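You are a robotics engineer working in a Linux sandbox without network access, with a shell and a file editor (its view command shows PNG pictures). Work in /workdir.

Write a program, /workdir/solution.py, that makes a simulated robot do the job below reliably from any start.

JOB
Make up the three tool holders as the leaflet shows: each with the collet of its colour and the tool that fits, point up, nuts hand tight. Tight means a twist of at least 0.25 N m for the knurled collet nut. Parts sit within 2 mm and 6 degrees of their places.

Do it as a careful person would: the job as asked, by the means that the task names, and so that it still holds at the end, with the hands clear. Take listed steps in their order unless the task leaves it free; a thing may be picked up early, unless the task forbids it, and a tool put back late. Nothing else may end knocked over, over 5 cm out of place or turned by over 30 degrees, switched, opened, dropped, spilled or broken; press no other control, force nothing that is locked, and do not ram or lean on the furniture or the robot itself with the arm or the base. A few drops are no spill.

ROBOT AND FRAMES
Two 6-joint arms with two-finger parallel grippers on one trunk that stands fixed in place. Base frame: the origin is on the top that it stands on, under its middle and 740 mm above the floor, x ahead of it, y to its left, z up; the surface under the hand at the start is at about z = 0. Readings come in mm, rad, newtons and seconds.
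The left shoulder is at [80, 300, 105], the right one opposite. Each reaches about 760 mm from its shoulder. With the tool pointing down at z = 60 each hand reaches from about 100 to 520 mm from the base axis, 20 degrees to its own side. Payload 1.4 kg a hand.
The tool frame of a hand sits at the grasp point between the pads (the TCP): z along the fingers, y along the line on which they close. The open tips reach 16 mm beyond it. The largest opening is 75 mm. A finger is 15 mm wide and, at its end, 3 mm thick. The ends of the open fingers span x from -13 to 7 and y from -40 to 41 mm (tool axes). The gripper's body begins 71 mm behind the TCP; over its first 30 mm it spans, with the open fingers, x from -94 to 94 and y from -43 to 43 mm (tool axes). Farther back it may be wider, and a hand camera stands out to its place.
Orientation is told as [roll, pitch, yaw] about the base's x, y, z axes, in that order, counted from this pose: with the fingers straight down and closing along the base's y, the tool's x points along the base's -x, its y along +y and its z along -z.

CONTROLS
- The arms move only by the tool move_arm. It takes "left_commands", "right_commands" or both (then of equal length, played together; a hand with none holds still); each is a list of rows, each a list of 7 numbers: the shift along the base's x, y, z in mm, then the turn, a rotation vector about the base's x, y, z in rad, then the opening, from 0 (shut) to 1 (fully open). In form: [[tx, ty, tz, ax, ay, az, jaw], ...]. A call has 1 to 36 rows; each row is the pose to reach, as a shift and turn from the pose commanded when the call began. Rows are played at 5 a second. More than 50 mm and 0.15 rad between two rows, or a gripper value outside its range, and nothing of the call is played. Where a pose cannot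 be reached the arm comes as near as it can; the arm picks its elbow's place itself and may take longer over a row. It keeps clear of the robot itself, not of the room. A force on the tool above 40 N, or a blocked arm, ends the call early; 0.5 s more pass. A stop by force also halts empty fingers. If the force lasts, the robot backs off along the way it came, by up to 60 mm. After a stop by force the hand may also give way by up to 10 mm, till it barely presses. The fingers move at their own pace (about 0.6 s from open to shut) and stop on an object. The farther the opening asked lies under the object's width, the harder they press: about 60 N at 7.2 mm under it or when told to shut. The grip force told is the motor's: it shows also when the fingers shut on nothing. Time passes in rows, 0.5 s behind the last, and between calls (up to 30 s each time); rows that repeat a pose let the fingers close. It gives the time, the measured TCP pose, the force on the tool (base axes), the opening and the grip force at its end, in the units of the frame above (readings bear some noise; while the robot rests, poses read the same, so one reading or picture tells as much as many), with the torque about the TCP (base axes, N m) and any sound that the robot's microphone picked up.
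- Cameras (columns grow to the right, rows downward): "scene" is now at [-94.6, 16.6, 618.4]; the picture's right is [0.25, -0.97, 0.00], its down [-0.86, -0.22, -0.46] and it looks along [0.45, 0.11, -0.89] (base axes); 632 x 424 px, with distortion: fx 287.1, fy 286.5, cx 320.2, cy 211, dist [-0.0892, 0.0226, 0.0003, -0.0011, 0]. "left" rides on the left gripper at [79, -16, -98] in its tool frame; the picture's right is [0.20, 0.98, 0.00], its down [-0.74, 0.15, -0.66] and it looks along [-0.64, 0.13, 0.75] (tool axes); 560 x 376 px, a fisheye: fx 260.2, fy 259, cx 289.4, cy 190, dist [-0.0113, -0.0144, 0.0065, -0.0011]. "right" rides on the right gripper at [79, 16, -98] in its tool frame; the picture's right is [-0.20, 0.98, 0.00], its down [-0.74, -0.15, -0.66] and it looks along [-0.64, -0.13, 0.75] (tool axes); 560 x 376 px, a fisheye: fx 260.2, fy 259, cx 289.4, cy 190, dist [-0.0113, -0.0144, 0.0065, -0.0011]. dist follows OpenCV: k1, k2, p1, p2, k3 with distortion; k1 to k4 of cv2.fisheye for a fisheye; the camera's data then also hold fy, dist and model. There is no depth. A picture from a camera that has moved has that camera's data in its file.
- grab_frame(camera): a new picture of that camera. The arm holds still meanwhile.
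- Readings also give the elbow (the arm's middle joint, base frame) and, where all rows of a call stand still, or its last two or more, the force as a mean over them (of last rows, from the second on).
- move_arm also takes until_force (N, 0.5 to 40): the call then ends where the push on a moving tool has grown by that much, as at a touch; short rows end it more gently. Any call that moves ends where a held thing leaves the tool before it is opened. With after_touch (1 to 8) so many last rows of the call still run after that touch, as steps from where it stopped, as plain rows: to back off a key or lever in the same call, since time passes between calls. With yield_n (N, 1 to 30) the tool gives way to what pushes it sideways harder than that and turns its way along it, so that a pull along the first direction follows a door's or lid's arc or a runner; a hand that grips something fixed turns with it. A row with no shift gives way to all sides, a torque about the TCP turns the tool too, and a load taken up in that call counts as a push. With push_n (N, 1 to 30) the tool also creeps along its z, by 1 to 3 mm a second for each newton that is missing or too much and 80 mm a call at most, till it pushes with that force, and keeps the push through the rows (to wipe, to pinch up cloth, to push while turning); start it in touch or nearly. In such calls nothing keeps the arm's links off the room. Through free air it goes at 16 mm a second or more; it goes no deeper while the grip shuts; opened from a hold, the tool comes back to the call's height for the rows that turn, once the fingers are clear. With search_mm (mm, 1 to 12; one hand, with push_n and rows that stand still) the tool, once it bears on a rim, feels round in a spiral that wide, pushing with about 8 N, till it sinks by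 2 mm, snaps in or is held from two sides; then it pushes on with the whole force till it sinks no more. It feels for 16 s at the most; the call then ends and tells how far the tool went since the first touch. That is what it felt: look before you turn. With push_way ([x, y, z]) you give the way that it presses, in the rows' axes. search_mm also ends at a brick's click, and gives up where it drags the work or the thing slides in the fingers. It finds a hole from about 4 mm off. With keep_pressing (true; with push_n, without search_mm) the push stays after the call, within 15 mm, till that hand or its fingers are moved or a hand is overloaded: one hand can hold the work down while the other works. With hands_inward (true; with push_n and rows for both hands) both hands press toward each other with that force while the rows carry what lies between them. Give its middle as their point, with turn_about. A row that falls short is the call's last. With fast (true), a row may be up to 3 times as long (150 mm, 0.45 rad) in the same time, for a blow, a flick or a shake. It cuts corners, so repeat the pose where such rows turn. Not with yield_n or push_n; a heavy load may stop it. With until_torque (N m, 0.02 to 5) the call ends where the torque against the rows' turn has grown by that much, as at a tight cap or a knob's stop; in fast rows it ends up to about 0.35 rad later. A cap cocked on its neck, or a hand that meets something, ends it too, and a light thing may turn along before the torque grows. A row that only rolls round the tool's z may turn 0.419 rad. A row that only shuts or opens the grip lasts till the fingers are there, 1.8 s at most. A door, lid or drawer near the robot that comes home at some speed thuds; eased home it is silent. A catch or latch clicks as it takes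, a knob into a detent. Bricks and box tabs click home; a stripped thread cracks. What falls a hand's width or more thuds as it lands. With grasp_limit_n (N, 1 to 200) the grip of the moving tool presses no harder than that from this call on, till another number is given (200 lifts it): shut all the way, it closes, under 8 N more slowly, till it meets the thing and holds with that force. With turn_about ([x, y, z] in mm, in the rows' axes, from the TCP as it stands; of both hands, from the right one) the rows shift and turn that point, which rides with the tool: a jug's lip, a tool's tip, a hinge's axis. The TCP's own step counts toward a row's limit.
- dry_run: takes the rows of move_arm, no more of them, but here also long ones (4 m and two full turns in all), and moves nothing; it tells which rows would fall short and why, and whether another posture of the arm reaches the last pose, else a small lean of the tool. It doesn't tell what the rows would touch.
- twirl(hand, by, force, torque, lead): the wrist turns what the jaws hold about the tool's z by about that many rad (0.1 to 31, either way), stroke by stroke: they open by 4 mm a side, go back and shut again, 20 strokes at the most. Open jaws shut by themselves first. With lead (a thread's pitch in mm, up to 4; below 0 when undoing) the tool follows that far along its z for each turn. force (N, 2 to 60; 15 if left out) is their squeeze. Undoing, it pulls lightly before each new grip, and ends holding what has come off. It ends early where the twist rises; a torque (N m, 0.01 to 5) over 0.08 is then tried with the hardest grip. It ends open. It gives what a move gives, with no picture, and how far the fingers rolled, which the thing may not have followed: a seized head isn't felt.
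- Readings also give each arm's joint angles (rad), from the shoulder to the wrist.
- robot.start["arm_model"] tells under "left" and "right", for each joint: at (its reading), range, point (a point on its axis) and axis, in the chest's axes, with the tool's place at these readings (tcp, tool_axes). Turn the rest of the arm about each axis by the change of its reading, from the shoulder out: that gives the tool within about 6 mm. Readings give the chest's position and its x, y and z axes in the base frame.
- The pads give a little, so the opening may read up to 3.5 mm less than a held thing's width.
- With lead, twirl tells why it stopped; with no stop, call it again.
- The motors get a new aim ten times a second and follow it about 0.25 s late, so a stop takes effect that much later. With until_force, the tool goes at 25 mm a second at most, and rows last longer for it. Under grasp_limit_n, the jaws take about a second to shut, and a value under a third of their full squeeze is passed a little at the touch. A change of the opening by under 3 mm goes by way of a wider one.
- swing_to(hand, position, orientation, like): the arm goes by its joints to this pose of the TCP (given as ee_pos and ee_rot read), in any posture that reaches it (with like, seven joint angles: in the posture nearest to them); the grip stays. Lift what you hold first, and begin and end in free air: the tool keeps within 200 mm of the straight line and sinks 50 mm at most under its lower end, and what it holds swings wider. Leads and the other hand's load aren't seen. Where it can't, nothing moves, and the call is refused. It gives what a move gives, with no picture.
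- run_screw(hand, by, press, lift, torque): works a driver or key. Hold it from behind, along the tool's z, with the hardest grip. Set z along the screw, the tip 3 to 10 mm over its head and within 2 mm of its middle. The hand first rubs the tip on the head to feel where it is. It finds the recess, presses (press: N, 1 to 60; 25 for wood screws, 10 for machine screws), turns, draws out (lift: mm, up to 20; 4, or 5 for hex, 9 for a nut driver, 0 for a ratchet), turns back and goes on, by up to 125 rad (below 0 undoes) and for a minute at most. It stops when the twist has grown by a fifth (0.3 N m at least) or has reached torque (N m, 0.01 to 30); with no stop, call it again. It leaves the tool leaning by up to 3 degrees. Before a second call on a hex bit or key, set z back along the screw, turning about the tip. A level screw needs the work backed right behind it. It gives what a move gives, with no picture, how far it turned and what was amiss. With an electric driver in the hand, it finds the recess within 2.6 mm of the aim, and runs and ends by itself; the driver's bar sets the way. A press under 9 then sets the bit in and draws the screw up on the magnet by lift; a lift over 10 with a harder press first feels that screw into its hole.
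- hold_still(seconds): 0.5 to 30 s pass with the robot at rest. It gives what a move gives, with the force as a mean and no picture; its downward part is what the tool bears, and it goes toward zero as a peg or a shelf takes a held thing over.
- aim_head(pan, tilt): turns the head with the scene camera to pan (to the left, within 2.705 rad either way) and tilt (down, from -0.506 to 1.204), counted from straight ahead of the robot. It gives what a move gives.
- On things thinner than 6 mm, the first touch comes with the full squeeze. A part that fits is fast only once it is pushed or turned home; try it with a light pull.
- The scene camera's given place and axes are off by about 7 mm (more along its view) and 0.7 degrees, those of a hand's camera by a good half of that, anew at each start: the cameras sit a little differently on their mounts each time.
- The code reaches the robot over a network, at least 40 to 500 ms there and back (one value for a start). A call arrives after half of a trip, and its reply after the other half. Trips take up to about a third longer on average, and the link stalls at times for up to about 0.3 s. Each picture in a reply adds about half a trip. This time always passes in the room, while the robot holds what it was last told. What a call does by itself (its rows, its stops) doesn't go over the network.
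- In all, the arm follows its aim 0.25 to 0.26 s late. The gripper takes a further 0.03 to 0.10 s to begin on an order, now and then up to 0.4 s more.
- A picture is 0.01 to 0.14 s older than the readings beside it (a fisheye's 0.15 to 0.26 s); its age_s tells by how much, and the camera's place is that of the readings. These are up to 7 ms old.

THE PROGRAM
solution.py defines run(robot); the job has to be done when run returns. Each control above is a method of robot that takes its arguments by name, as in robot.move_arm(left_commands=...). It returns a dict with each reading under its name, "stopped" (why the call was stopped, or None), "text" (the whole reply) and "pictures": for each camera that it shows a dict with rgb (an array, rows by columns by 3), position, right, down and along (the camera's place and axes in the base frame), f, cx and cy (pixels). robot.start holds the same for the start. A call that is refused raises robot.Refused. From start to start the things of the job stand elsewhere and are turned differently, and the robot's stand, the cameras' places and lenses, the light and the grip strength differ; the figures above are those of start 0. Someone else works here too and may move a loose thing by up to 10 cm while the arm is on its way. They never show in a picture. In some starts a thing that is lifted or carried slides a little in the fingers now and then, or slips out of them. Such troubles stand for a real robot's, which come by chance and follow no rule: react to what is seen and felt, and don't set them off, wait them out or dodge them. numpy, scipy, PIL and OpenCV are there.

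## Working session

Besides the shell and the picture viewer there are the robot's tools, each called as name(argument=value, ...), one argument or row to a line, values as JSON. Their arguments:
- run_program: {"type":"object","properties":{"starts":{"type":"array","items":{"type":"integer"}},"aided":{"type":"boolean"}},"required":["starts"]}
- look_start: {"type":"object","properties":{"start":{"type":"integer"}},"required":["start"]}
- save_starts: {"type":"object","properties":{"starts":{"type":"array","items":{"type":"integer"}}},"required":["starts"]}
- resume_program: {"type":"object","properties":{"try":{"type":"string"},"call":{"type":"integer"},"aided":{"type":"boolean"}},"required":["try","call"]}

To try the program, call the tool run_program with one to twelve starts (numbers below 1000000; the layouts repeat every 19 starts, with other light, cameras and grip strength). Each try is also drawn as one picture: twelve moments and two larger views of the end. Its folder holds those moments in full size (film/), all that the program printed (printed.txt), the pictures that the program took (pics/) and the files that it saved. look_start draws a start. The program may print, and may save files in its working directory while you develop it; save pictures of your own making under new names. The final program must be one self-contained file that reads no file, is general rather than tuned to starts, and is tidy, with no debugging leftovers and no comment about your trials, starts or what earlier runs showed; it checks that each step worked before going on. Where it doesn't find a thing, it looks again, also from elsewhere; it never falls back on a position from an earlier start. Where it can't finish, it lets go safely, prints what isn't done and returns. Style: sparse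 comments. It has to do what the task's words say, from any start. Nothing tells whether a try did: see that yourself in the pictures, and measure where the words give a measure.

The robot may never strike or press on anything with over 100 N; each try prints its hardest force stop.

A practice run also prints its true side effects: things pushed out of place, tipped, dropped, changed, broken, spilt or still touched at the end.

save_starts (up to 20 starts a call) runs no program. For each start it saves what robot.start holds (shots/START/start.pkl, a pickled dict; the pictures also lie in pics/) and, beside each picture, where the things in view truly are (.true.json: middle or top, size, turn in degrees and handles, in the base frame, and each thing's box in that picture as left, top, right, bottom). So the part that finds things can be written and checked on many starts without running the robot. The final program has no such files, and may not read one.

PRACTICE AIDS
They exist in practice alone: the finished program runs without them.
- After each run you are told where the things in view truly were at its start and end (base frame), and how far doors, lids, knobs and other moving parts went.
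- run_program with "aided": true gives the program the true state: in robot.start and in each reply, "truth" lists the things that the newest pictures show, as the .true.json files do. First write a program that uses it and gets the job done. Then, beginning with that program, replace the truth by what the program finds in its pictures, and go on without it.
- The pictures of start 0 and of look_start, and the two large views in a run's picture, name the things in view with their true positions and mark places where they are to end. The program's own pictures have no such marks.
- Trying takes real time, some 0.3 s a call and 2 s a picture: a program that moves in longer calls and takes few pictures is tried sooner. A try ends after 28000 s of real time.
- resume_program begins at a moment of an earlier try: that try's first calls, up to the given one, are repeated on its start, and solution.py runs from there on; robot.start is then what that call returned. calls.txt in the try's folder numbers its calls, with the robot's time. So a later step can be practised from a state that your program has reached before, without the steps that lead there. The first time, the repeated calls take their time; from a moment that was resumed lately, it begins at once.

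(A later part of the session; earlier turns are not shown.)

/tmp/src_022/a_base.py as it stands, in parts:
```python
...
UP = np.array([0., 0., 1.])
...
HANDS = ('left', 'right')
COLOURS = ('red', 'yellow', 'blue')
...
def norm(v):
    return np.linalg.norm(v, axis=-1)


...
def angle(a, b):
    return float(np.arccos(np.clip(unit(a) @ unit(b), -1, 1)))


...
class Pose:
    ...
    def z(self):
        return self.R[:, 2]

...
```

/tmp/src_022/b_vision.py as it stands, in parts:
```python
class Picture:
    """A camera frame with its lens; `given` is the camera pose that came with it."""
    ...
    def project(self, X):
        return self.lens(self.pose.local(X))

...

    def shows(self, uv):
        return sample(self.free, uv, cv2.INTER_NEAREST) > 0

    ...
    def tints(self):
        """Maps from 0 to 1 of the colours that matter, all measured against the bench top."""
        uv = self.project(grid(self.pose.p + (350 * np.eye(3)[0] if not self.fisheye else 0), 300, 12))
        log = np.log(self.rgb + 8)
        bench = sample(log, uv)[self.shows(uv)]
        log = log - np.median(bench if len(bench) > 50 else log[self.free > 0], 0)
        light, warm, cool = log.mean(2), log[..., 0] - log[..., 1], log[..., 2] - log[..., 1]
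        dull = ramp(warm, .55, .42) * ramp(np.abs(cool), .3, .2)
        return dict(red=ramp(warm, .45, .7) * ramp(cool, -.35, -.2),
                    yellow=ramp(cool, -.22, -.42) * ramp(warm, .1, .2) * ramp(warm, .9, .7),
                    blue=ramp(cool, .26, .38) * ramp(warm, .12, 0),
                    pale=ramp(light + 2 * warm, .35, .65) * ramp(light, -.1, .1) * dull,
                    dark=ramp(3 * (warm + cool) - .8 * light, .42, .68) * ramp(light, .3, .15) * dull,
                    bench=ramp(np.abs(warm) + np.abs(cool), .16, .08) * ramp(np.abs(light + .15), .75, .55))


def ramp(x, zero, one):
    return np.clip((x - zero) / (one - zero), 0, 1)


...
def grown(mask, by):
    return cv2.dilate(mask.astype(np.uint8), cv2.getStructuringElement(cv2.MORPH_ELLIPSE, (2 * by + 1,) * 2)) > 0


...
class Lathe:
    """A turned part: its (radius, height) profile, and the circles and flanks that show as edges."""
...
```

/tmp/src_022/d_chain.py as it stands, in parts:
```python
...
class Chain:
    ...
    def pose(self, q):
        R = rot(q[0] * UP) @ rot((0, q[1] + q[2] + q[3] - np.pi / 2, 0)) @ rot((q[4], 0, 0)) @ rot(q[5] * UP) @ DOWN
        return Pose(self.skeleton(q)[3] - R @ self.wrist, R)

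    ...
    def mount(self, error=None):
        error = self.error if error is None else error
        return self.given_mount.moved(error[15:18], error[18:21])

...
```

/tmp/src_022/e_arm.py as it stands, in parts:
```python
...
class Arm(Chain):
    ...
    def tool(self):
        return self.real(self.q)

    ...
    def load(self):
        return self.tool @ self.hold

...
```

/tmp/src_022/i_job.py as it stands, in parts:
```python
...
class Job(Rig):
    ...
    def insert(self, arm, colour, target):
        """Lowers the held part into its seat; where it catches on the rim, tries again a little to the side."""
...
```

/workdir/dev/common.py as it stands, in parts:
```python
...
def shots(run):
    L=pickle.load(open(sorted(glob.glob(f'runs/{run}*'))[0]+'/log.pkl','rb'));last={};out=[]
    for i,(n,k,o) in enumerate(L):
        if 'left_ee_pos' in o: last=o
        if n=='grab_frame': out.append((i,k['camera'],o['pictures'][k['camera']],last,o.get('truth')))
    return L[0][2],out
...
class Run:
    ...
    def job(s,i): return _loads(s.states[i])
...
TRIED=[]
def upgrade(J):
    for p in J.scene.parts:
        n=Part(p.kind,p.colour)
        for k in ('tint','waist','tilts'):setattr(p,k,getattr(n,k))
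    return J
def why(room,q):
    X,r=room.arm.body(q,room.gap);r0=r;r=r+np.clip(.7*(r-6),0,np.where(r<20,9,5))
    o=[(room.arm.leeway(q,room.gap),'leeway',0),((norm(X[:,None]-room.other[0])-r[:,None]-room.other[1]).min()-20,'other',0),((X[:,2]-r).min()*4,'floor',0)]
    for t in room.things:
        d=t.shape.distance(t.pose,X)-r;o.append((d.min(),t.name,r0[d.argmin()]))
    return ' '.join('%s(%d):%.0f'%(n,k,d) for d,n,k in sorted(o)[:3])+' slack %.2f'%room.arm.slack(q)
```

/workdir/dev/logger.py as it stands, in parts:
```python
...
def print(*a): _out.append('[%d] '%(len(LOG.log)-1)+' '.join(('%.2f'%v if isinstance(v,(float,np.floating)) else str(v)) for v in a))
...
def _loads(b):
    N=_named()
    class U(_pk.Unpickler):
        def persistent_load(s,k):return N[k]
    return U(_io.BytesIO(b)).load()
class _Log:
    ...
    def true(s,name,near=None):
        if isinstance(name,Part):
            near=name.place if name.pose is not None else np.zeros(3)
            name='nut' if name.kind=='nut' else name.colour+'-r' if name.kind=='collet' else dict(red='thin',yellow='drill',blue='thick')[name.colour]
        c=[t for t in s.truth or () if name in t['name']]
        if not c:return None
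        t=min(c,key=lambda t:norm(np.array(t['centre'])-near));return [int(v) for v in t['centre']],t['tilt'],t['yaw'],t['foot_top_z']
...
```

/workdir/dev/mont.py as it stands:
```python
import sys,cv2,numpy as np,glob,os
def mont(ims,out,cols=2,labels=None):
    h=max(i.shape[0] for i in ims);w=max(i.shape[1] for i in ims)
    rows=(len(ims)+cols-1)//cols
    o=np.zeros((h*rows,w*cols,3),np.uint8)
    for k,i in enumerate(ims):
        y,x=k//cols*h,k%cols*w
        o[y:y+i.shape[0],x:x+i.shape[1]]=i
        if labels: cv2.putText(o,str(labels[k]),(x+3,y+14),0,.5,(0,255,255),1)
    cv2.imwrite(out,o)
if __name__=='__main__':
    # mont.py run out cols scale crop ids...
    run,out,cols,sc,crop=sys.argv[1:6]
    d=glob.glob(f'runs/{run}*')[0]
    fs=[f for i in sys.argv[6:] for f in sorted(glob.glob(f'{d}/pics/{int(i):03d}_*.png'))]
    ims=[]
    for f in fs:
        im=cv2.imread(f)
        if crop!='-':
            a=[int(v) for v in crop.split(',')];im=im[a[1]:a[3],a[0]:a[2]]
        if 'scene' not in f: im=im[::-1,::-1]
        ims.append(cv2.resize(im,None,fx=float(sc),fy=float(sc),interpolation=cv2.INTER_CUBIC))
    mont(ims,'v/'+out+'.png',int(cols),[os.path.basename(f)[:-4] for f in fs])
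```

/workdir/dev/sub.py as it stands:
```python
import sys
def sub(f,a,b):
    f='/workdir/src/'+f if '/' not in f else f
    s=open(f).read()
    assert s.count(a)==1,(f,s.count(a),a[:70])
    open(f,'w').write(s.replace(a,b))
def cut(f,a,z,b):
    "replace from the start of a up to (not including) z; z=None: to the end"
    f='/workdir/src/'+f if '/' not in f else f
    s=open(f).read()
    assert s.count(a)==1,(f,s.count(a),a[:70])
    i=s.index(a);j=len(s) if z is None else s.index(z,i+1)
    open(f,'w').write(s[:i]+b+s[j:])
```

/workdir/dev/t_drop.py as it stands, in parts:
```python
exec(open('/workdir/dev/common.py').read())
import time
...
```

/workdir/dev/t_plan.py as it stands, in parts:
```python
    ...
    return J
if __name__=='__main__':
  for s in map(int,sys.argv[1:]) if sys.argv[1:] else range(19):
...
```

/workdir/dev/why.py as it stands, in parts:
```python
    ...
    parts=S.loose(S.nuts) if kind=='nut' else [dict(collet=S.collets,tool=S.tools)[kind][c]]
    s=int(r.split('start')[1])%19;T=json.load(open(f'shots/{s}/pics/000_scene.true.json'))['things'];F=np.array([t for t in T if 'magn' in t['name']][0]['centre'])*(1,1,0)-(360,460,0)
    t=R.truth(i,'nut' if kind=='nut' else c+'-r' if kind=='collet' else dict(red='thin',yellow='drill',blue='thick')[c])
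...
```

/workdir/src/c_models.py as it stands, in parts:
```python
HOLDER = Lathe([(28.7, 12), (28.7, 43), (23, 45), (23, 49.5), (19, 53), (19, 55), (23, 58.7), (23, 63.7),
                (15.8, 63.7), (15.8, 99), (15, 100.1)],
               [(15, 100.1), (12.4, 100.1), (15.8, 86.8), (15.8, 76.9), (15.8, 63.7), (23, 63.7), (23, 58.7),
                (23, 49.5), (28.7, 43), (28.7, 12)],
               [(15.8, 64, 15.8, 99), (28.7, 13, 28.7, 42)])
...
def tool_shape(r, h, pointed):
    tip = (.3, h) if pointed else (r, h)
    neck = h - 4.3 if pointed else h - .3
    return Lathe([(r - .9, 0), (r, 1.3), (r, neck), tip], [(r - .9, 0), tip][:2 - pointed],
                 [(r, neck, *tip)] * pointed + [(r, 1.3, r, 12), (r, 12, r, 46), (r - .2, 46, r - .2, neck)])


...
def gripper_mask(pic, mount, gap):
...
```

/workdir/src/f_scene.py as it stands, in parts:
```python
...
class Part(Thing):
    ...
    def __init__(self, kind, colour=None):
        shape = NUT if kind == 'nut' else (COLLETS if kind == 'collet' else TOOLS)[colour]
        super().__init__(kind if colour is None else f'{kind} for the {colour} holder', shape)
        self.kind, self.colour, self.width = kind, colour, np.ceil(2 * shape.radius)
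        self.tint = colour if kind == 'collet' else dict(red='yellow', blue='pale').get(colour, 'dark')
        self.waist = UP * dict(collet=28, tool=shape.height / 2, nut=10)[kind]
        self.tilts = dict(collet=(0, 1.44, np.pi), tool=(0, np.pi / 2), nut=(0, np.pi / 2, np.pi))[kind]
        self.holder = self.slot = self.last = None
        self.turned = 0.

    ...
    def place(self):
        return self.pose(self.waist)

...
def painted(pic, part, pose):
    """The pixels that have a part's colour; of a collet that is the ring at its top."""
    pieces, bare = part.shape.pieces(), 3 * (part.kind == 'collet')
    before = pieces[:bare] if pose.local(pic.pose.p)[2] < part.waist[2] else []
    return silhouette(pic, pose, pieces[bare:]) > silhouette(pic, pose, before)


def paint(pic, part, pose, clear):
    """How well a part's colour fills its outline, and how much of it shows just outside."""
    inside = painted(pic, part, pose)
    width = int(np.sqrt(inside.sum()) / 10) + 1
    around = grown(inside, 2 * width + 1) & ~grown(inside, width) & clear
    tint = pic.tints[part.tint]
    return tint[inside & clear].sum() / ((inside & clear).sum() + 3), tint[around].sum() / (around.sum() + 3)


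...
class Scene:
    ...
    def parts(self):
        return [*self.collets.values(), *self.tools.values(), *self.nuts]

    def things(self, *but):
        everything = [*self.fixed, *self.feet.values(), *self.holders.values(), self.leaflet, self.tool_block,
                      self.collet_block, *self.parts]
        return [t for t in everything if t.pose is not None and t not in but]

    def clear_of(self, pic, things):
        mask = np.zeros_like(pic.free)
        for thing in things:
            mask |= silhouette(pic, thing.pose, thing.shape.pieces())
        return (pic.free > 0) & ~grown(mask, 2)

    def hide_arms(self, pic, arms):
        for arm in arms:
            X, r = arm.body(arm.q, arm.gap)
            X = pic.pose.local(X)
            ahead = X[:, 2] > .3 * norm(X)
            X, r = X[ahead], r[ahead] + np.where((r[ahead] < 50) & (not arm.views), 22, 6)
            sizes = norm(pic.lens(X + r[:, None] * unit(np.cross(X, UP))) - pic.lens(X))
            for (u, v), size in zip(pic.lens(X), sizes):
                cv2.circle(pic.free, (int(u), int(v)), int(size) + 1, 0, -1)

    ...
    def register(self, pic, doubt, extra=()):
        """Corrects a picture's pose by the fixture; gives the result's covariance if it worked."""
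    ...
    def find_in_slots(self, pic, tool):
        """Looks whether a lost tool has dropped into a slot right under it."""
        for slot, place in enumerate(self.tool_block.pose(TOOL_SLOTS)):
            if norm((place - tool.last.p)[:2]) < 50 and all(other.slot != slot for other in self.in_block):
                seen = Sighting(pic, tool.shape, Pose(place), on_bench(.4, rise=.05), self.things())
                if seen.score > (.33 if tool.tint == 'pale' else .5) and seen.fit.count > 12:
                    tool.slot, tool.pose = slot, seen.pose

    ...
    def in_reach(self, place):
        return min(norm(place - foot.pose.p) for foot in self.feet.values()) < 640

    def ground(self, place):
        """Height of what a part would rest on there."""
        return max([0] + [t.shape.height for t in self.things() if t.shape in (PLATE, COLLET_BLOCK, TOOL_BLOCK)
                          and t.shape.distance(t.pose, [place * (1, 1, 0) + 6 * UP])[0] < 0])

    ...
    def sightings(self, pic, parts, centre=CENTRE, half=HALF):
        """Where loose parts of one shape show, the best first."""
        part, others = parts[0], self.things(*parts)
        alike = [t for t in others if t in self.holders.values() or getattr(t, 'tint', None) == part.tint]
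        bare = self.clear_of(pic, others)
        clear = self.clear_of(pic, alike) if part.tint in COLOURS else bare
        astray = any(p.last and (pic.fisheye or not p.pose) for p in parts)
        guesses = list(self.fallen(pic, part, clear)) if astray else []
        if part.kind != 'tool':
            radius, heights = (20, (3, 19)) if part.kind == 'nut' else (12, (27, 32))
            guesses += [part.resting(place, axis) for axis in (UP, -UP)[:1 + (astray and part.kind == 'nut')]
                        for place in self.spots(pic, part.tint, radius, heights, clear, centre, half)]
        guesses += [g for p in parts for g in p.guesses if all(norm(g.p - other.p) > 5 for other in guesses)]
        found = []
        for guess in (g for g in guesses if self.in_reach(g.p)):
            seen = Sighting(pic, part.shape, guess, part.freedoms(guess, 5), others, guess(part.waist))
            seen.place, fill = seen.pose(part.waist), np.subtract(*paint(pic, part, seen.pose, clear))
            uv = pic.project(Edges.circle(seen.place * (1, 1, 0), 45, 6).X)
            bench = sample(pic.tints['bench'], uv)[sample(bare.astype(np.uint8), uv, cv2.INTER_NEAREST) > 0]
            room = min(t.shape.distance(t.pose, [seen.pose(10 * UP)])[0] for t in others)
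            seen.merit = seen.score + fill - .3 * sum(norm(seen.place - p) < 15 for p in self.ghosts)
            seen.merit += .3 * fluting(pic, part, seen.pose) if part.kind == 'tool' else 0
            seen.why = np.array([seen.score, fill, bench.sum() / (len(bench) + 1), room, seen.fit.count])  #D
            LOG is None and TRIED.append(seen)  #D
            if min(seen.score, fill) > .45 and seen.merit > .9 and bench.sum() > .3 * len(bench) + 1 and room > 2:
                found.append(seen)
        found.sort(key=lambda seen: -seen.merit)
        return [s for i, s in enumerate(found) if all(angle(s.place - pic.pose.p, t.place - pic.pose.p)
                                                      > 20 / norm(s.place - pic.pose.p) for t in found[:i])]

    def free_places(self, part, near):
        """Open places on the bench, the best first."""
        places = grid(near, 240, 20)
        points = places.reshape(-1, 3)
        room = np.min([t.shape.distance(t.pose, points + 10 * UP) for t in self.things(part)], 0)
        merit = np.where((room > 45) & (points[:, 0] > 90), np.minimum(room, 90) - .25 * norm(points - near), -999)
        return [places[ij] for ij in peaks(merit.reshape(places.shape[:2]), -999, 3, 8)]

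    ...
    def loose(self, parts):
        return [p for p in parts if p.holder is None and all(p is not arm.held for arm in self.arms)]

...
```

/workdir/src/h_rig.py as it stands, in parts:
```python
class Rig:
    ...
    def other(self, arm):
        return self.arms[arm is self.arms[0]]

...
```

View /workdir/v/m.png

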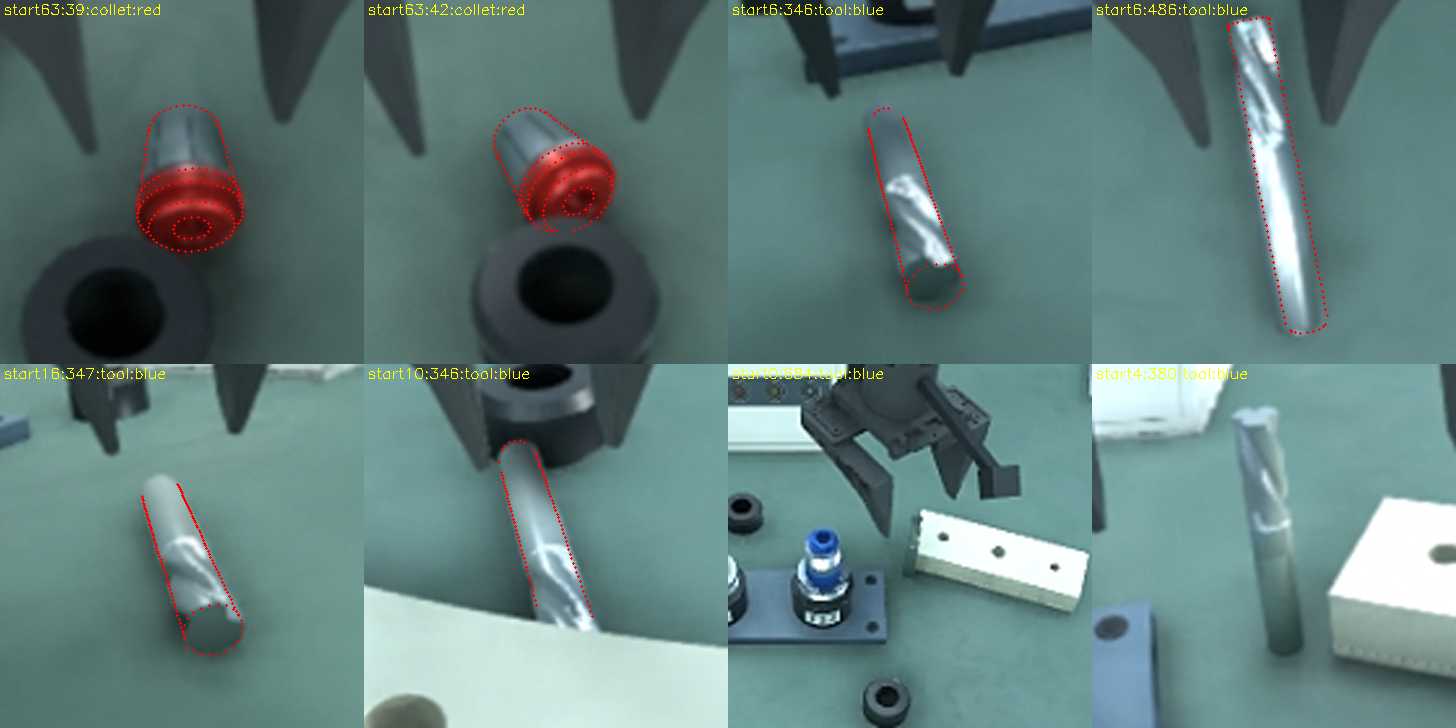

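```bash
cd /workdir; cat dev/t_drop.py; cat > dev/cases.py <<'E'
# collects pictures taken while a part was astray -> /tmp/cases.pkl
exec(open('/workdir/dev/common.py').read())
out=[]
for d in sorted(glob.glob('runs/022_*')):
    r=d[5:];R=Run(r);s=int(r.split('start')[1])%19;T=json.load(open(f'shots/{s}/pics/000_scene.true.json'))['things'];F=np.array([t for t in T if 'magn' in t['name']][0]['centre'])*(1,1,0)-(360,460,0)
    count={}
    for i,(n,k,o) in enumerate(R.L):
        if n!='grab_frame' or i not in R.states or i<20:continue
        B=R.job(i-1);S=B.scene
        if any(a.held for a in B.arms):continue
        for j,p in enumerate(S.parts):
            if p.last is None or p.holder or p.slot is not None:continue
            if k['camera']=='scene' and p.kind=='tool':continue
            if k['camera']!='scene':
                a=B.arms[HANDS.index(k['camera'])]
                if norm(a.tool.p-(p.pose or p.last).p)>230 or a.tool.p[2]<40:continue
            key=j,k['camera']=='scene';count[key]=count.get(key,0)+1
            if count[key]>(7 if p.kind=='tool' else 4 if p.kind=='nut' else 3):continue
            pic,J,a=R.pic(i)
            if not pic.fisheye:S.register(pic,J.HEAD_DOUBT)
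            nm='nut' if p.kind=='nut' else p.colour+'-r' if p.kind=='collet' else dict(red='thin',yellow='drill',blue='thick')[p.colour]
            tr=[(S.fixture(np.array(t['centre'])-F),t['tilt']) for t in o.get('truth',()) if nm in t['name'] and t['centre'][2]<85]
            out.append(dict(r=r,i=i,j=j,kind=p.kind,colour=p.colour,data=o['pictures'][k['camera']],cam=k['camera'],pose=(pic.pose.p,pic.pose.R),state=R.states[i-1],truth=tr))
pickle.dump(out,open('/tmp/cases.pkl','wb'))
from collections import Counter;print(Counter((c['kind'],c['colour'] if c['kind']=='tool' else '',c['cam']=='scene') for c in out))
E
time python3 dev/cases.py
```

```text
exec(open('/workdir/dev/common.py').read())
import time
D=pickle.load(open('/tmp/drops.pkl','rb'));kind=sys.argv[1];n=np.zeros((2,3),int);t0=time.time()
for d in D:
    if d['kind']!=kind:continue
    o=[]
    for i,pic,J,p in drop_pics(d):
        S=upgrade(J).scene;part=min((q for q in S.parts if q.holder=='gone' and q.kind==kind),key=lambda q:norm(q.last.p-d['last']));part.holder=None
        S.fixed=[t for t in S.fixed if 'junk' not in t.name or kind!='collet' and norm((t.pose.p-p)[:2])>45]
        parts=S.loose([q for q in S.parts if q.shape is part.shape]);TRIED.clear()
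        F=S.sightings(pic,parts);mid=lambda f:f.pose(UP*part.shape.height/2)
        F=[f for f in F if all(norm(f.pose.p-q.pose.p)>15 or angle(f.pose.z,UP)>.5 for q in parts if q.pose)]
        if not F:
            near=sorted((f for f in TRIED if norm(mid(f)-p)<15),key=lambda f:-f.merit);o.append(f'{i}:-'+(str(near[0].why.round(2)) if near else ''));n[int(pic.fisheye),1]+=1
        else:
            f=F[0];t=np.degrees(angle(f.pose.z,UP));e=norm(mid(f)-p);ok=abs(t-d['T']['tilt'])<20 and e<15;n[int(pic.fisheye),0 if ok else 2]+=1
            o.append(f"{i}:{'' if ok else 'BAD t%d '%t}e{e:.0f} m{f.merit:.2f}"+(f" h{np.degrees(np.arctan2(f.pose.z[1],f.pose.z[0])):.0f}" if 50<t<120 else ''))
    print(d['s'],d['c'][0],d['T']['tilt'],int(d['T']['centre'][2]),' | '.join(o))
print(n,(time.time()-t0)/n.sum())
Counter({('collet', '', True): 64, ('collet', '', False): 64, ('nut', '', True): 43, ('nut', '', False): 43, ('tool', 'blue', False): 36, ('tool', 'red', False): 20, ('tool', 'yellow', False): 15})
real	0m10.184s
user	0m13.197s
sys	0m1.270s
```

```bash
cd /workdir; cat > dev/t_cases.py <<'E'
exec(open('/workdir/dev/common.py').read())
import time
def case(c):
    B=upgrade(_loads(c['state']));S=B.scene;pic=Picture(c['data']);pic.pose=Pose(*c['pose'])
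    if c['cam']!='scene':
        a=B.arms[HANDS.index(c['cam'])];pic.free[grown(gripper_mask(pic,a.mount(),a.gap),3)]=0;S.hide_arms(pic,[B.other(a)])
    else:S.hide_arms(pic,B.arms)
    return pic,B,S,S.parts[c['j']]
if __name__=='__main__':
  n=np.zeros((2,3),int);t0=time.time()
  for c in pickle.load(open('/tmp/cases.pkl','rb')):
    if c['kind']!=sys.argv[1] or sys.argv[2:] and c['colour']!=sys.argv[2]:continue
    pic,B,S,part=case(c);parts=S.loose([q for q in S.parts if q.shape is part.shape]);TRIED.clear()
    F=S.sightings(pic,parts)[:len(parts)];mid=lambda f:f.pose(UP*part.shape.height/2)
    ok=lambda f,t:abs(np.degrees(angle(f.pose.z,UP))-t[1])<20 and norm(mid(f)-t[0])<15
    tag=f"{c['r']}:{c['i']}:{c['kind']}:{c['colour']} {c['cam'][0]}"
    for f in F:
        if not any(ok(f,t) for t in c['truth']):n[int(pic.fisheye),2]+=1;print(tag,'FALSE',mid(f).round(),'t%d'%np.degrees(angle(f.pose.z,UP)),'m%.2f'%f.merit,f.why,[(t[0].round().tolist(),t[1]) for t in c['truth'] if norm(t[0]-mid(f))<60])
    for t in sorted(c['truth'],key=lambda t:norm(t[0]-part.last.p))[:1]:
        vis=S.clear_of(pic,[])[tuple(np.clip(pic.project(t[0]).astype(int),0,np.array(pic.free.shape[::-1])-1)[::-1])]
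        if any(ok(f,t) for f in F):n[int(pic.fisheye),0]+=1
        elif vis:
            n[int(pic.fisheye),1]+=1;near=sorted((f for f in TRIED if ok(f,t)),key=lambda f:-f.merit)
            if pic.fisheye:print(tag,'MISS',int(t[0][2]),t[1],near and ('m%.2f'%near[0].merit,near[0].why.round(2).tolist()))
  print(n.tolist(),(time.time()-t0)/n.sum())
E
(python3 dev/t_cases.py tool > /tmp/p1.txt 2>&1; python3 dev/t_cases.py nut >> /tmp/p1.txt 2>&1 )& python3 dev/t_cases.py collet; wait; cat /tmp/p1.txt | sed 's/022_start//'
```

```text
022_start0:35:collet:red s FALSE [211.  60.  12.] t82 m1.69 [ 0.76  0.93  0.97 61.04 22.15] [([188.0, 58.0, 17.0], 0)]
022_start1:93:collet:yellow s FALSE [350.  23.  17.] t0 m1.21 [ 0.55  0.66  0.81  4.77 10.5 ] [([365.0, 37.0, 12.0], 82)]
022_start1:101:collet:yellow l MISS 12 82 ('m0.88', [0.52, 0.96, 0.96, 23.19, 75.5])
022_start3:110:collet:yellow s FALSE [261.  96.  17.] t0 m1.06 [ 0.56  0.5   0.93  6.56 22.01] [([276.0, 105.0, 12.0], 82)]
022_start3:112:collet:yellow l MISS 12 82 ('m0.75', [0.6, 0.76, 0.39, 17.37, 65.48])
022_start4:180:collet:blue l MISS 17 180 []
022_start63:39:collet:red r MISS 12 82 ('m1.41', [0.42, 0.99, 0.97, 33.21, 67.65])
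022_start63:42:collet:red r MISS 12 82 ('m0.91', [0.36, 0.85, 0.96, 35.7, 53.19])
022_start7:36:collet:red s FALSE [ 313. -100.   17.] t0 m1.65 [ 0.79  0.86  0.91  8.05 33.15] [([304.0, -97.0, 29.0], 0)]
[[38, 16, 4], [59, 5, 0]] 0.5935799528340824
0:683:tool:blue r MISS 42 0 []
0:686:tool:blue r MISS 42 0 []
0:689:tool:blue r MISS 42 0 []
0:692:tool:blue r MISS 42 0 []
0:698:tool:blue r MISS 42 0 []
0:702:tool:blue l MISS 42 0 []
1:301:tool:blue r MISS 46 0 []
10:338:tool:blue r MISS 6 90 ('m1.08', [0.53, 0.35, 0.91, 18.5, 35.4])
10:341:tool:blue r MISS 6 90 ('m1.13', [0.59, 0.41, 0.95, 10.15, 52.88])
10:346:tool:blue r MISS 6 90 ('m0.92', [0.54, 0.27, 0.96, 11.68, 45.73])
10:351:tool:blue r MISS 6 90 ('m0.87', [0.63, 0.4, 0.95, 10.71, 60.68])
10:354:tool:blue r MISS 6 90 ('m0.79', [0.52, 0.37, 0.96, 8.44, 42.23])
10:357:tool:blue r MISS 6 90 []
15:253:tool:red r FALSE [ 200. -388.   59.] t0 m1.01 [ 0.53  0.48  0.94  9.79 48.67] [([203.0, -394.0, 37.0], 0)]
15:253:tool:red r MISS 37 0 []
15:322:tool:yellow r FALSE [ 109. -317.   37.] t0 m1.49 [ 0.77  0.72  0.67  7.   37.52] [([147.0, -280.0, 31.0], 90)]
15:322:tool:yellow r MISS 31 90 []
15:325:tool:yellow r MISS 31 90 []
15:328:tool:yellow r MISS 31 90 []
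15:331:tool:yellow r MISS 31 90 []
15:337:tool:yellow r MISS 31 90 []
15:388:tool:yellow r MISS 31 90 []
16:270:tool:yellow r MISS 63 0 []
16:336:tool:blue r MISS 6 90 ('m0.77', [0.33, 0.32, 0.95, 107.44, 18.92])
16:339:tool:blue r MISS 6 90 ('m1.09', [0.64, 0.32, 0.95, 120.62, 43.73])
16:342:tool:blue r MISS 6 90 ('m1.12', [0.45, 0.44, 0.97, 117.51, 25.26])
16:347:tool:blue r MISS 6 90 ('m1.03', [0.56, 0.23, 0.93, 116.0, 68.73])
16:352:tool:blue r MISS 6 90 ('m0.96', [0.64, 0.44, 0.94, 118.56, 58.08])
16:355:tool:blue r MISS 6 90 ('m0.58', [0.59, 0.13, 0.94, 116.68, 63.34])
2:228:tool:red r MISS 30 90 ('m1.32', [0.73, 0.65, 0.0, 3.69, 37.27])
2:231:tool:red r MISS 30 90 ('m0.78', [0.36, 0.31, 0.93, 4.86, 19.2])
2:237:tool:red r MISS 30 90 ('m1.22', [0.82, 0.29, 0.0, 2.59, 13.08])
2:240:tool:red r MISS 30 90 ('m1.06', [0.61, 0.3, 0.67, 4.21, 25.6])
4:380:tool:blue r MISS 42 0 []
4:383:tool:blue r MISS 42 0 ('m0.63', [0.27, 0.33, 0.82, 28.06, 28.11])
4:386:tool:blue r MISS 42 0 []
4:389:tool:blue r MISS 42 0 []
4:392:tool:blue r MISS 42 0 []
4:398:tool:blue r MISS 42 0 []
6:346:tool:blue r MISS 6 90 ('m0.67', [0.23, 0.21, 0.97, 68.79, 28.31])
6:351:tool:blue r MISS 6 90 ('m0.78', [0.42, 0.52, 0.96, 65.68, 39.29])
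6:354:tool:blue r MISS 6 90 []
6:357:tool:blue r MISS 6 90 ('m0.75', [0.44, 0.47, 0.94, 65.4, 35.77])
6:360:tool:blue r MISS 6 90 ('m0.70', [0.5, 0.36, 0.91, 65.59, 43.46])
[[0, 0, 0], [24, 42, 2]] 0.37593769325929527
1:366:nut:None s FALSE [123. 315.  21.] t90 m1.24 [ 0.58  0.66  0.95 20.06 22.59] []
1:481:nut:None s FALSE [ 309. -424.   11.] t0 m1.07 [ 0.51  0.56  0.92 89.74  6.61] []
1:482:nut:None s FALSE [ 307. -422.   11.] t179 m1.10 [ 0.54  0.56  0.9  86.97  7.06] []
1:484:nut:None s FALSE [ 307. -422.   11.] t179 m1.17 [ 0.55  0.62  0.9  86.1   7.64] []
16:451:nut:None s FALSE [126. 319.  11.] t0 m1.09 [ 0.46  0.63  0.83 24.03 10.23] []
16:500:nut:None s FALSE [220. -59.  11.] t0 m1.62 [ 0.76  0.87  0.95 75.44 35.5 ] [([218.0, -75.0, 11.0], 0)]
16:502:nut:None r FALSE [ 9. 68. 22.] t89 m1.42 [ 0.54  0.87  0.68 13.14 14.63] []
2:429:nut:None r FALSE [638. 245.  11.] t0 m1.11 [  0.61   0.49   0.72 306.32   7.38] []
3:393:nut:None s FALSE [119. 319.  11.] t179 m1.17 [ 0.46  0.72  0.95 16.89  8.67] []
3:441:nut:None l FALSE [665. 304.  12.] t0 m1.09 [  0.56   0.53   0.78 133.61  26.35] []
6:449:nut:None s FALSE [ 116. -302.   21.] t90 m1.60 [ 0.73  0.87  0.94 13.63 28.52] []
6:471:nut:None r FALSE [-76. 100.  21.] t89 m1.16 [ 0.46  0.69  0.69 67.3  19.53] []
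63:368:nut:None s FALSE [124. 515.  21.] t89 m1.43 [  0.68   0.74   0.9  114.96  17.09] []
63:369:nut:None s FALSE [124. 515.  21.] t89 m1.42 [  0.69   0.73   0.91 115.53  17.31] []
63:373:nut:None l MISS 11 0 ('m0.75', [0.74, 0.91, 0.93, 48.36, 160.24])
63:393:nut:None s FALSE [123. 513.  21.] t89 m1.39 [  0.66   0.73   0.91 113.23  16.45] []
63:412:nut:None s FALSE [ 144. -257.   20.] t90 m1.07 [ 0.5   0.87  0.96 41.15 23.44] [([150.0, -264.0, 11.0], 0)]
63:415:nut:None l MISS 11 0 ('m0.18', [0.7, 0.68, 0.66, 48.29, 155.8])
63:450:nut:None r FALSE [ -31. -361.   20.] t90 m1.16 [ 0.62  0.54  0.66 49.27 17.44] []
63:450:nut:None r MISS 11 0 ('m0.39', [0.58, 0.72, 0.71, 48.19, 136.55])
7:351:nut:None r FALSE [639. 264.   9.] t0 m1.15 [  0.61   0.55   0.83 127.22  20.02] []
[[28, 8, 12], [33, 3, 6]] 1.408668155140347
```

```bash
cd /workdir; cat > /tmp/a.py <<'E'
__name__='x';exec(open('/workdir/dev/t_cases.py').read())
ims=[];names=[]
for c in pickle.load(open('/tmp/cases.pkl','rb')):
    if (c['kind'],c['colour'])!=('tool','blue') or c['i'] not in (683,686,689,338,346,339,355,380,383,386,354,357):continue
    pic,B,S,part=case(c);u,v=np.clip(pic.project(c['truth'][0][0]).astype(int),(70,70),(490,306))
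    log=np.log(pic.rgb+8)-np.log(cv2.medianBlur(pic.rgb.astype(np.uint8),71)+8.)
    light,warm=log.mean(2),log[...,0]-log[...,1]
    odd=ramp(np.abs(light)+2*np.maximum(warm,0),.08,.25)*(.4+.6*S.clear_of(pic,S.things(part)))
    im=np.hstack([pic.rgb[v-70:v+70,u-70:u+70,::-1],np.dstack([odd[v-70:v+70,u-70:u+70]*255]*3)]).astype(np.uint8)[::-1,::-1]
    ims.append(cv2.resize(im,None,fx=1.3,fy=1.3));names.append(c['r'][9:]+':%d'%c['i'])
mont(ims,'v/m.png',4,names)
E
python3 /tmp/a.py
```

```text
(no output)
```

View /workdir/v/m.png

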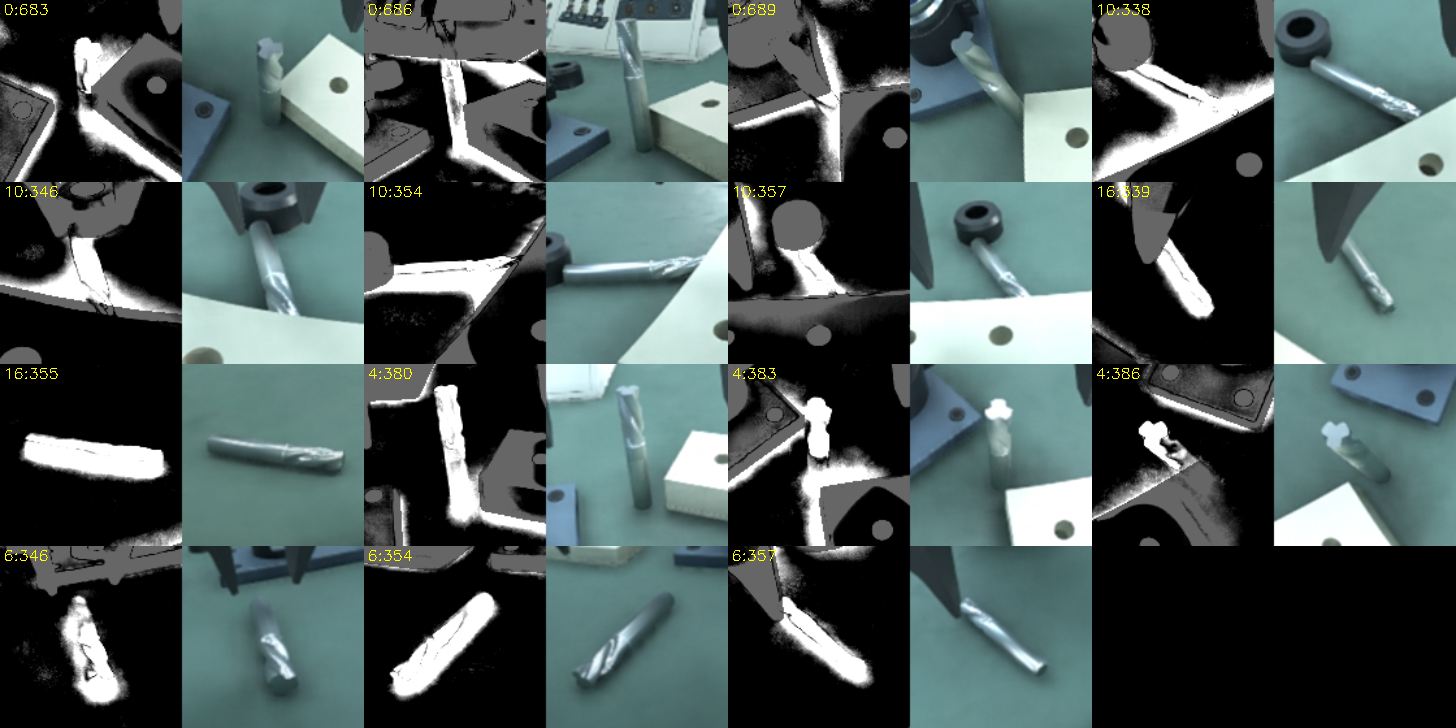

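```bash
cd /workdir; cat > /tmp/e.py <<'E'
import sys;sys.path.insert(0,'/workdir/dev')
from sub import *
sub('b_vision.py',"""                    dark=ramp(""","""                    steel=ramp(warm + cool + .15 * light, .05, .13) * dull,
                    dark=ramp(""")
E
python3 /tmp/e.py; sed -i 's/odd=ramp(np.abs(light)+2\*np.maximum(warm,0),.08,.25)/odd=pic.tints["steel"]/' /tmp/a.py; python3 /tmp/a.py
```

```text
(no output)
```

View /workdir/v/m.png

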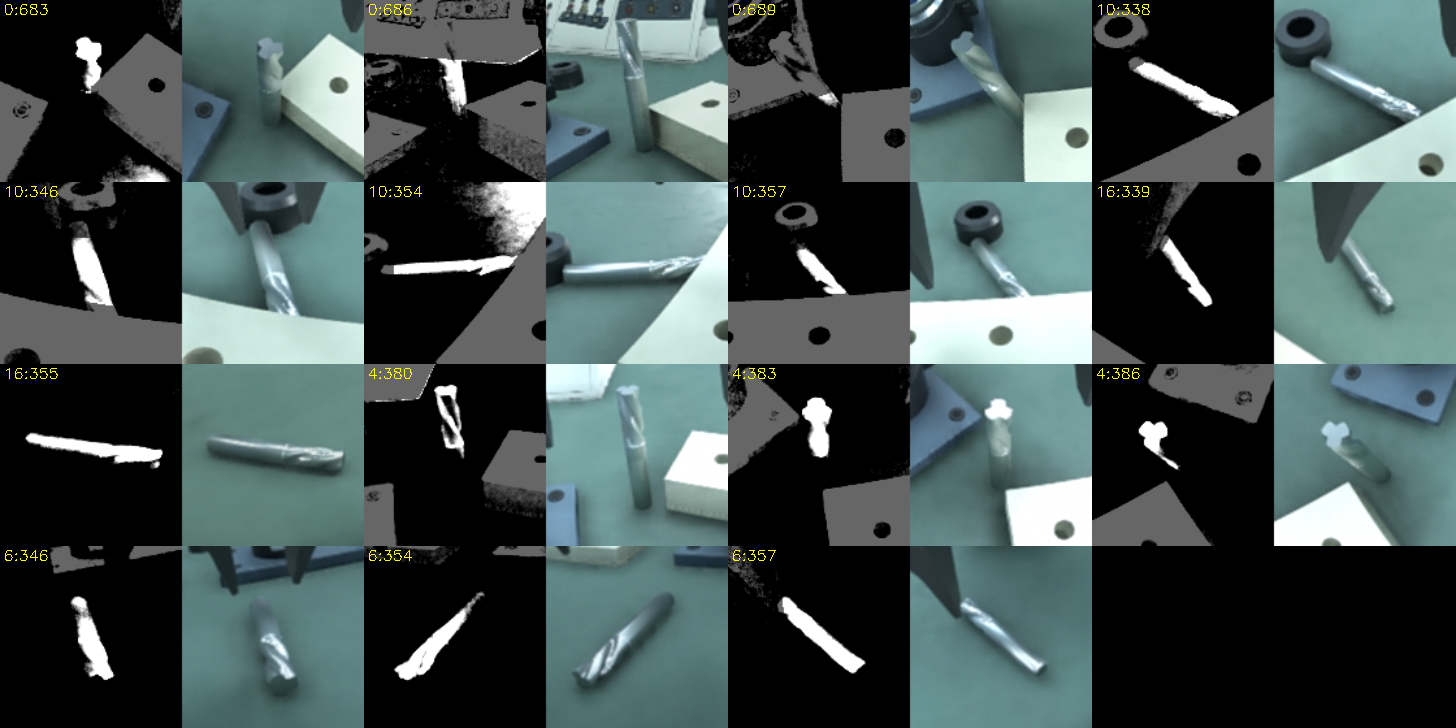

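```bash
cd /workdir; cat > /tmp/e.py <<'E'
import sys;sys.path.insert(0,'/workdir/dev')
from sub import *
f='f_scene.py'
sub('c_models.py',"Lathe([(r - .9, 0), (r, 1.3), (r, neck), tip]","Lathe([(r - .9, 0), (r, 1.3), (r, 46), (r, neck), tip]")
sub(f,"blue='pale'","blue='steel'")
sub(f,"tool.tint == 'pale'","tool.tint == 'steel'")
sub(f,'''    """The pixels that have a part's colour; of a collet that is the ring at its top."""
    pieces, bare = part.shape.pieces(), 3 * (part.kind == 'collet')
''','''    """The pixels that have a part's colour. A collet's cone and an upright steel shank only mirror the bench."""
    pieces, bare = part.shape.pieces(), 3 * (part.kind == 'collet') + 2 * (part.tint == 'steel' and pose.z[2] > .5)
''')
sub(f,'''    tint = pic.tints[part.tint]
    return tint[inside & clear].sum() / ((inside & clear).sum() + 3), tint''','''    tint, area = pic.tints[part.tint], max((inside & clear).sum() + 3, .6 * inside.sum())
    return tint[inside & clear].sum() / area, tint''')
sub(f,"        return min(norm(place - foot.pose.p) for foot in self.feet.values()) < 640","        return place[0] > -20 and 80 < min(norm(place - foot.pose.p) for foot in self.feet.values()) < 640")
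cut(f,"        alike = [t for t in others if t in self.holders","        guesses = list(self.fallen",'''        astray = any(p.last and (pic.fisheye or not p.pose) for p in parts)
        clear = bare = self.clear_of(pic, others)
        if part.tint in COLOURS:
            clear = self.clear_of(pic, [t for t in others if t.shape is HOLDER or getattr(t, 'tint', '') == part.tint])
        elif part.tint == 'dark' and astray:
            clear = self.clear_of(pic, self.things(*parts, self.tool_block, self.collet_block))
''')
sub(f,"            seen.merit = seen.score + fill - .3 * sum(norm(seen.place - p) < 15 for p in self.ghosts)\n",
"""            doubts = sum(pic.apart(seen.place, p) < 20 for p in self.ghosts)
            seen.merit = seen.score + fill - doubts * (.1 if pic.fisheye else .3)
""")
sub(f,"""            if min(seen.score, fill) > .45 and seen.merit > .9 and bench.sum() > .3 * len(bench) + 1 and room > 2:""",
"""            borne = self.ground(seen.place) or bench.sum() > .3 * len(bench) + 1
            if min(seen.score, fill) > .35 and seen.merit > .95 and borne and room > 2:""")
cut(f,"        return [s for i, s in enumerate(found) if all(angle","\n    def free_places","        return [s for i, s in enumerate(found) if all(pic.apart(s.place, t.place) > 20 for t in found[:i])]\n")
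sub('b_vision.py',"    def shows(self, uv):",'''    def apart(self, a, b):
        """Distance between two points across the line of sight."""
        return angle(a - self.pose.p, b - self.pose.p) * norm(a - self.pose.p)

    def shows(self, uv):''')
sub(f,"np.where((r[ahead] < 50) & (not arm.views), 22, 6)","np.where(r[ahead] < 50, 6 if arm.views else 22, 9)")
E
python3 /tmp/e.py; (python3 dev/t_cases.py tool > /tmp/p1.txt 2>&1; python3 dev/t_cases.py nut >> /tmp/p1.txt 2>&1 )& python3 dev/t_cases.py collet; wait; cat /tmp/p1.txt | sed 's/022_start//'; cat dev/t_scene.py
```

```text
022_start0:35:collet:red s FALSE [211.  60.  12.] t82 m1.69 [ 0.76  0.93  0.97 61.04 22.15] [([188.0, 58.0, 17.0], 0)]
022_start1:39:collet:red s FALSE [170. -58.  12.] t82 m1.55 [ 0.65  0.89  0.97 89.39 16.95] [([151.0, -56.0, 17.0], 0)]
022_start4:180:collet:blue l MISS 17 180 []
022_start7:36:collet:red s FALSE [ 313. -100.   17.] t0 m1.65 [ 0.79  0.86  0.91  8.05 33.15] [([304.0, -97.0, 29.0], 0)]
[[39, 15, 3], [63, 1, 0]] 0.5674968711600816
0:686:tool:blue r FALSE [ 343. -109.   44.] t0 m0.98 [ 0.41  0.54  0.95 21.96 49.58] [([363.0, -90.0, 42.0], 0)]
0:686:tool:blue r MISS 42 0 []
0:689:tool:blue r MISS 42 0 []
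0:692:tool:blue r MISS 42 0 []
0:702:tool:blue l MISS 42 0 []
1:301:tool:blue r MISS 46 0 []
15:253:tool:red r FALSE [ 200. -388.   59.] t0 m1.01 [ 0.53  0.48  0.94  9.79 48.67] [([203.0, -394.0, 37.0], 0)]
15:253:tool:red r MISS 37 0 []
16:355:tool:blue r MISS 6 90 ('m0.89', [0.58, 0.27, 0.94, 116.01, 61.73])
2:231:tool:red r MISS 30 90 ('m0.76', [0.35, 0.28, 0.91, 4.86, 16.5])
2:237:tool:red r MISS 30 90 ('m1.22', [0.81, 0.3, 0.0, 2.61, 13.02])
4:383:tool:blue r MISS 42 0 ('m1.24', [0.3, 0.76, 0.92, 14.81, 32.78])
4:386:tool:blue r MISS 42 0 ('m0.60', [0.48, 0.07, 0.85, -4.23, 47.71])
4:389:tool:blue r MISS 42 0 []
4:392:tool:blue r MISS 42 0 []
4:398:tool:blue r FALSE [ 369. -226.    5.] t90 m1.33 [ 0.43  0.86  0.88 10.75 23.84] []
4:398:tool:blue r MISS 42 0 ('m1.25', [0.54, 0.68, 0.94, 7.46, 38.79])
6:346:tool:blue r MISS 6 90 ('m1.05', [0.24, 0.58, 0.96, 63.91, 29.3])
[[0, 0, 0], [51, 15, 3]] 0.4469293753306071
1:368:nut:None l FALSE [661. 303.  10.] t0 m1.05 [  0.44   0.6    0.79 208.69  34.15] []
1:415:nut:None s FALSE [281. 430.  11.] t179 m1.04 [  0.38   0.66   0.82 152.35   9.1 ] []
12:371:nut:None s FALSE [ -23. -510.   21.] t90 m1.02 [  0.54   0.47   0.57 115.15  20.13] []
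12:373:nut:None l FALSE [641. 544.   9.] t0 m1.01 [  0.36   0.65   0.34 191.11  36.39] []
16:451:nut:None s FALSE [ 56. -23.  11.] t179 m0.98 [ 0.44  0.54  0.81  3.1  14.51] []
16:500:nut:None s FALSE [220. -59.  11.] t0 m1.62 [ 0.76  0.87  0.95 75.44 35.5 ] [([218.0, -75.0, 11.0], 0)]
16:500:nut:None s FALSE [55. 28. 11.] t179 m1.01 [ 0.44  0.56  0.79  3.83 14.22] []
16:502:nut:None r FALSE [ 9. 68. 22.] t89 m1.03 [ 0.54  0.49  0.68 13.14 14.63] []
2:429:nut:None r FALSE [638. 245.  11.] t0 m1.02 [  0.61   0.4    0.72 306.32   7.38] []
3:441:nut:None l FALSE [665. 304.  12.] t0 m1.09 [  0.56   0.53   0.78 133.61  26.35] []
63:369:nut:None s FALSE [124. 514.  21.] t89 m1.06 [  0.71   0.35   0.95 114.48  16.31] []
63:393:nut:None s FALSE [123. 514.  21.] t89 m1.12 [  0.71   0.41   0.91 113.67  16.41] []
63:443:nut:None r FALSE [616. 131.  11.] t179 m0.97 [  0.43   0.54   0.74 302.2   20.87] []
[[31, 6, 7], [36, 0, 6]] 1.305390707282133
exec(open('/workdir/dev/common.py').read())
import time
class Fake:
    def __init__(s,st):s.start=st
W=[]
for s in map(int,sys.argv[1:]) if sys.argv[1:] else sorted(map(int,os.listdir('shots'))):
    t0=time.time();d=pickle.load(open(f'shots/{s}/start.pkl','rb'));pic=Picture(d['pictures']['scene'])
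    T=json.load(open(f'shots/{s}/pics/000_scene.true.json'))['things']
    arms=[Arm(Fake(d),h) for h in HANDS];S=Scene(arms);S.hide_arms(pic,arms)
    mg=[t for t in T if 'magn' in t['name']][0]['centre'];F=np.array([mg[0]-360,mg[1]-460,0])
    if not S.find_fixture(pic):print(s,'NO FIXTURE');continue
    S.register(pic,np.diag([3,3,10,.008,.008,.008])**2)
    G=Pose(F)@S.fixture.inv();S.find_leaflet(pic);S.find_blocks(pic);o=[f'{s} fix',(S.fixture.p-F)[:2].round(0),''.join(c[0] for c in S.holders)]
    for th,loc in((S.leaflet,(96,0,0)),(S.tool_block,(0,0,0)),(S.collet_block,(0,0,0)),(S.tools['red'],(0,0,0))):
        t=[t for t in T if t['name']==(th.name if 'red' not in th.name else 'thin end mill')]
        o.append('-' if th.pose is None else int(norm((G(th.pose(loc))-t[0]['centre'])[:2])) if t else '?')
    for p in [*S.collets.values(),S.nuts[0]]:
        tt=[np.array(t['centre']) for t in T if ((p.colour or 'x')+'-r' in t['name'] or (p.kind=='nut' and 'nut' in t['name']))];got=set()
        for f in S.sightings(pic,[p]):
            e=[norm((G(f.pose.p)-t)[:2]) for t in tt]+[999]
            if min(e)<20:got.add(np.argmin(e));W.append(np.r_[f.why,min(e)])
            else:o.append(f'FALSE {p.tint} {G(f.pose.p).round()} {f.why}')
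        o+=[f'miss {p.tint} {t[:2]}'+('' if pic.shows(pic.project(G.local(t))) else ' (hidden)') for i,t in enumerate(tt) if i not in got]
    print(*o,round(time.time()-t0,1))
print(np.percentile(W,[0,5,50,95,100],axis=0))
```

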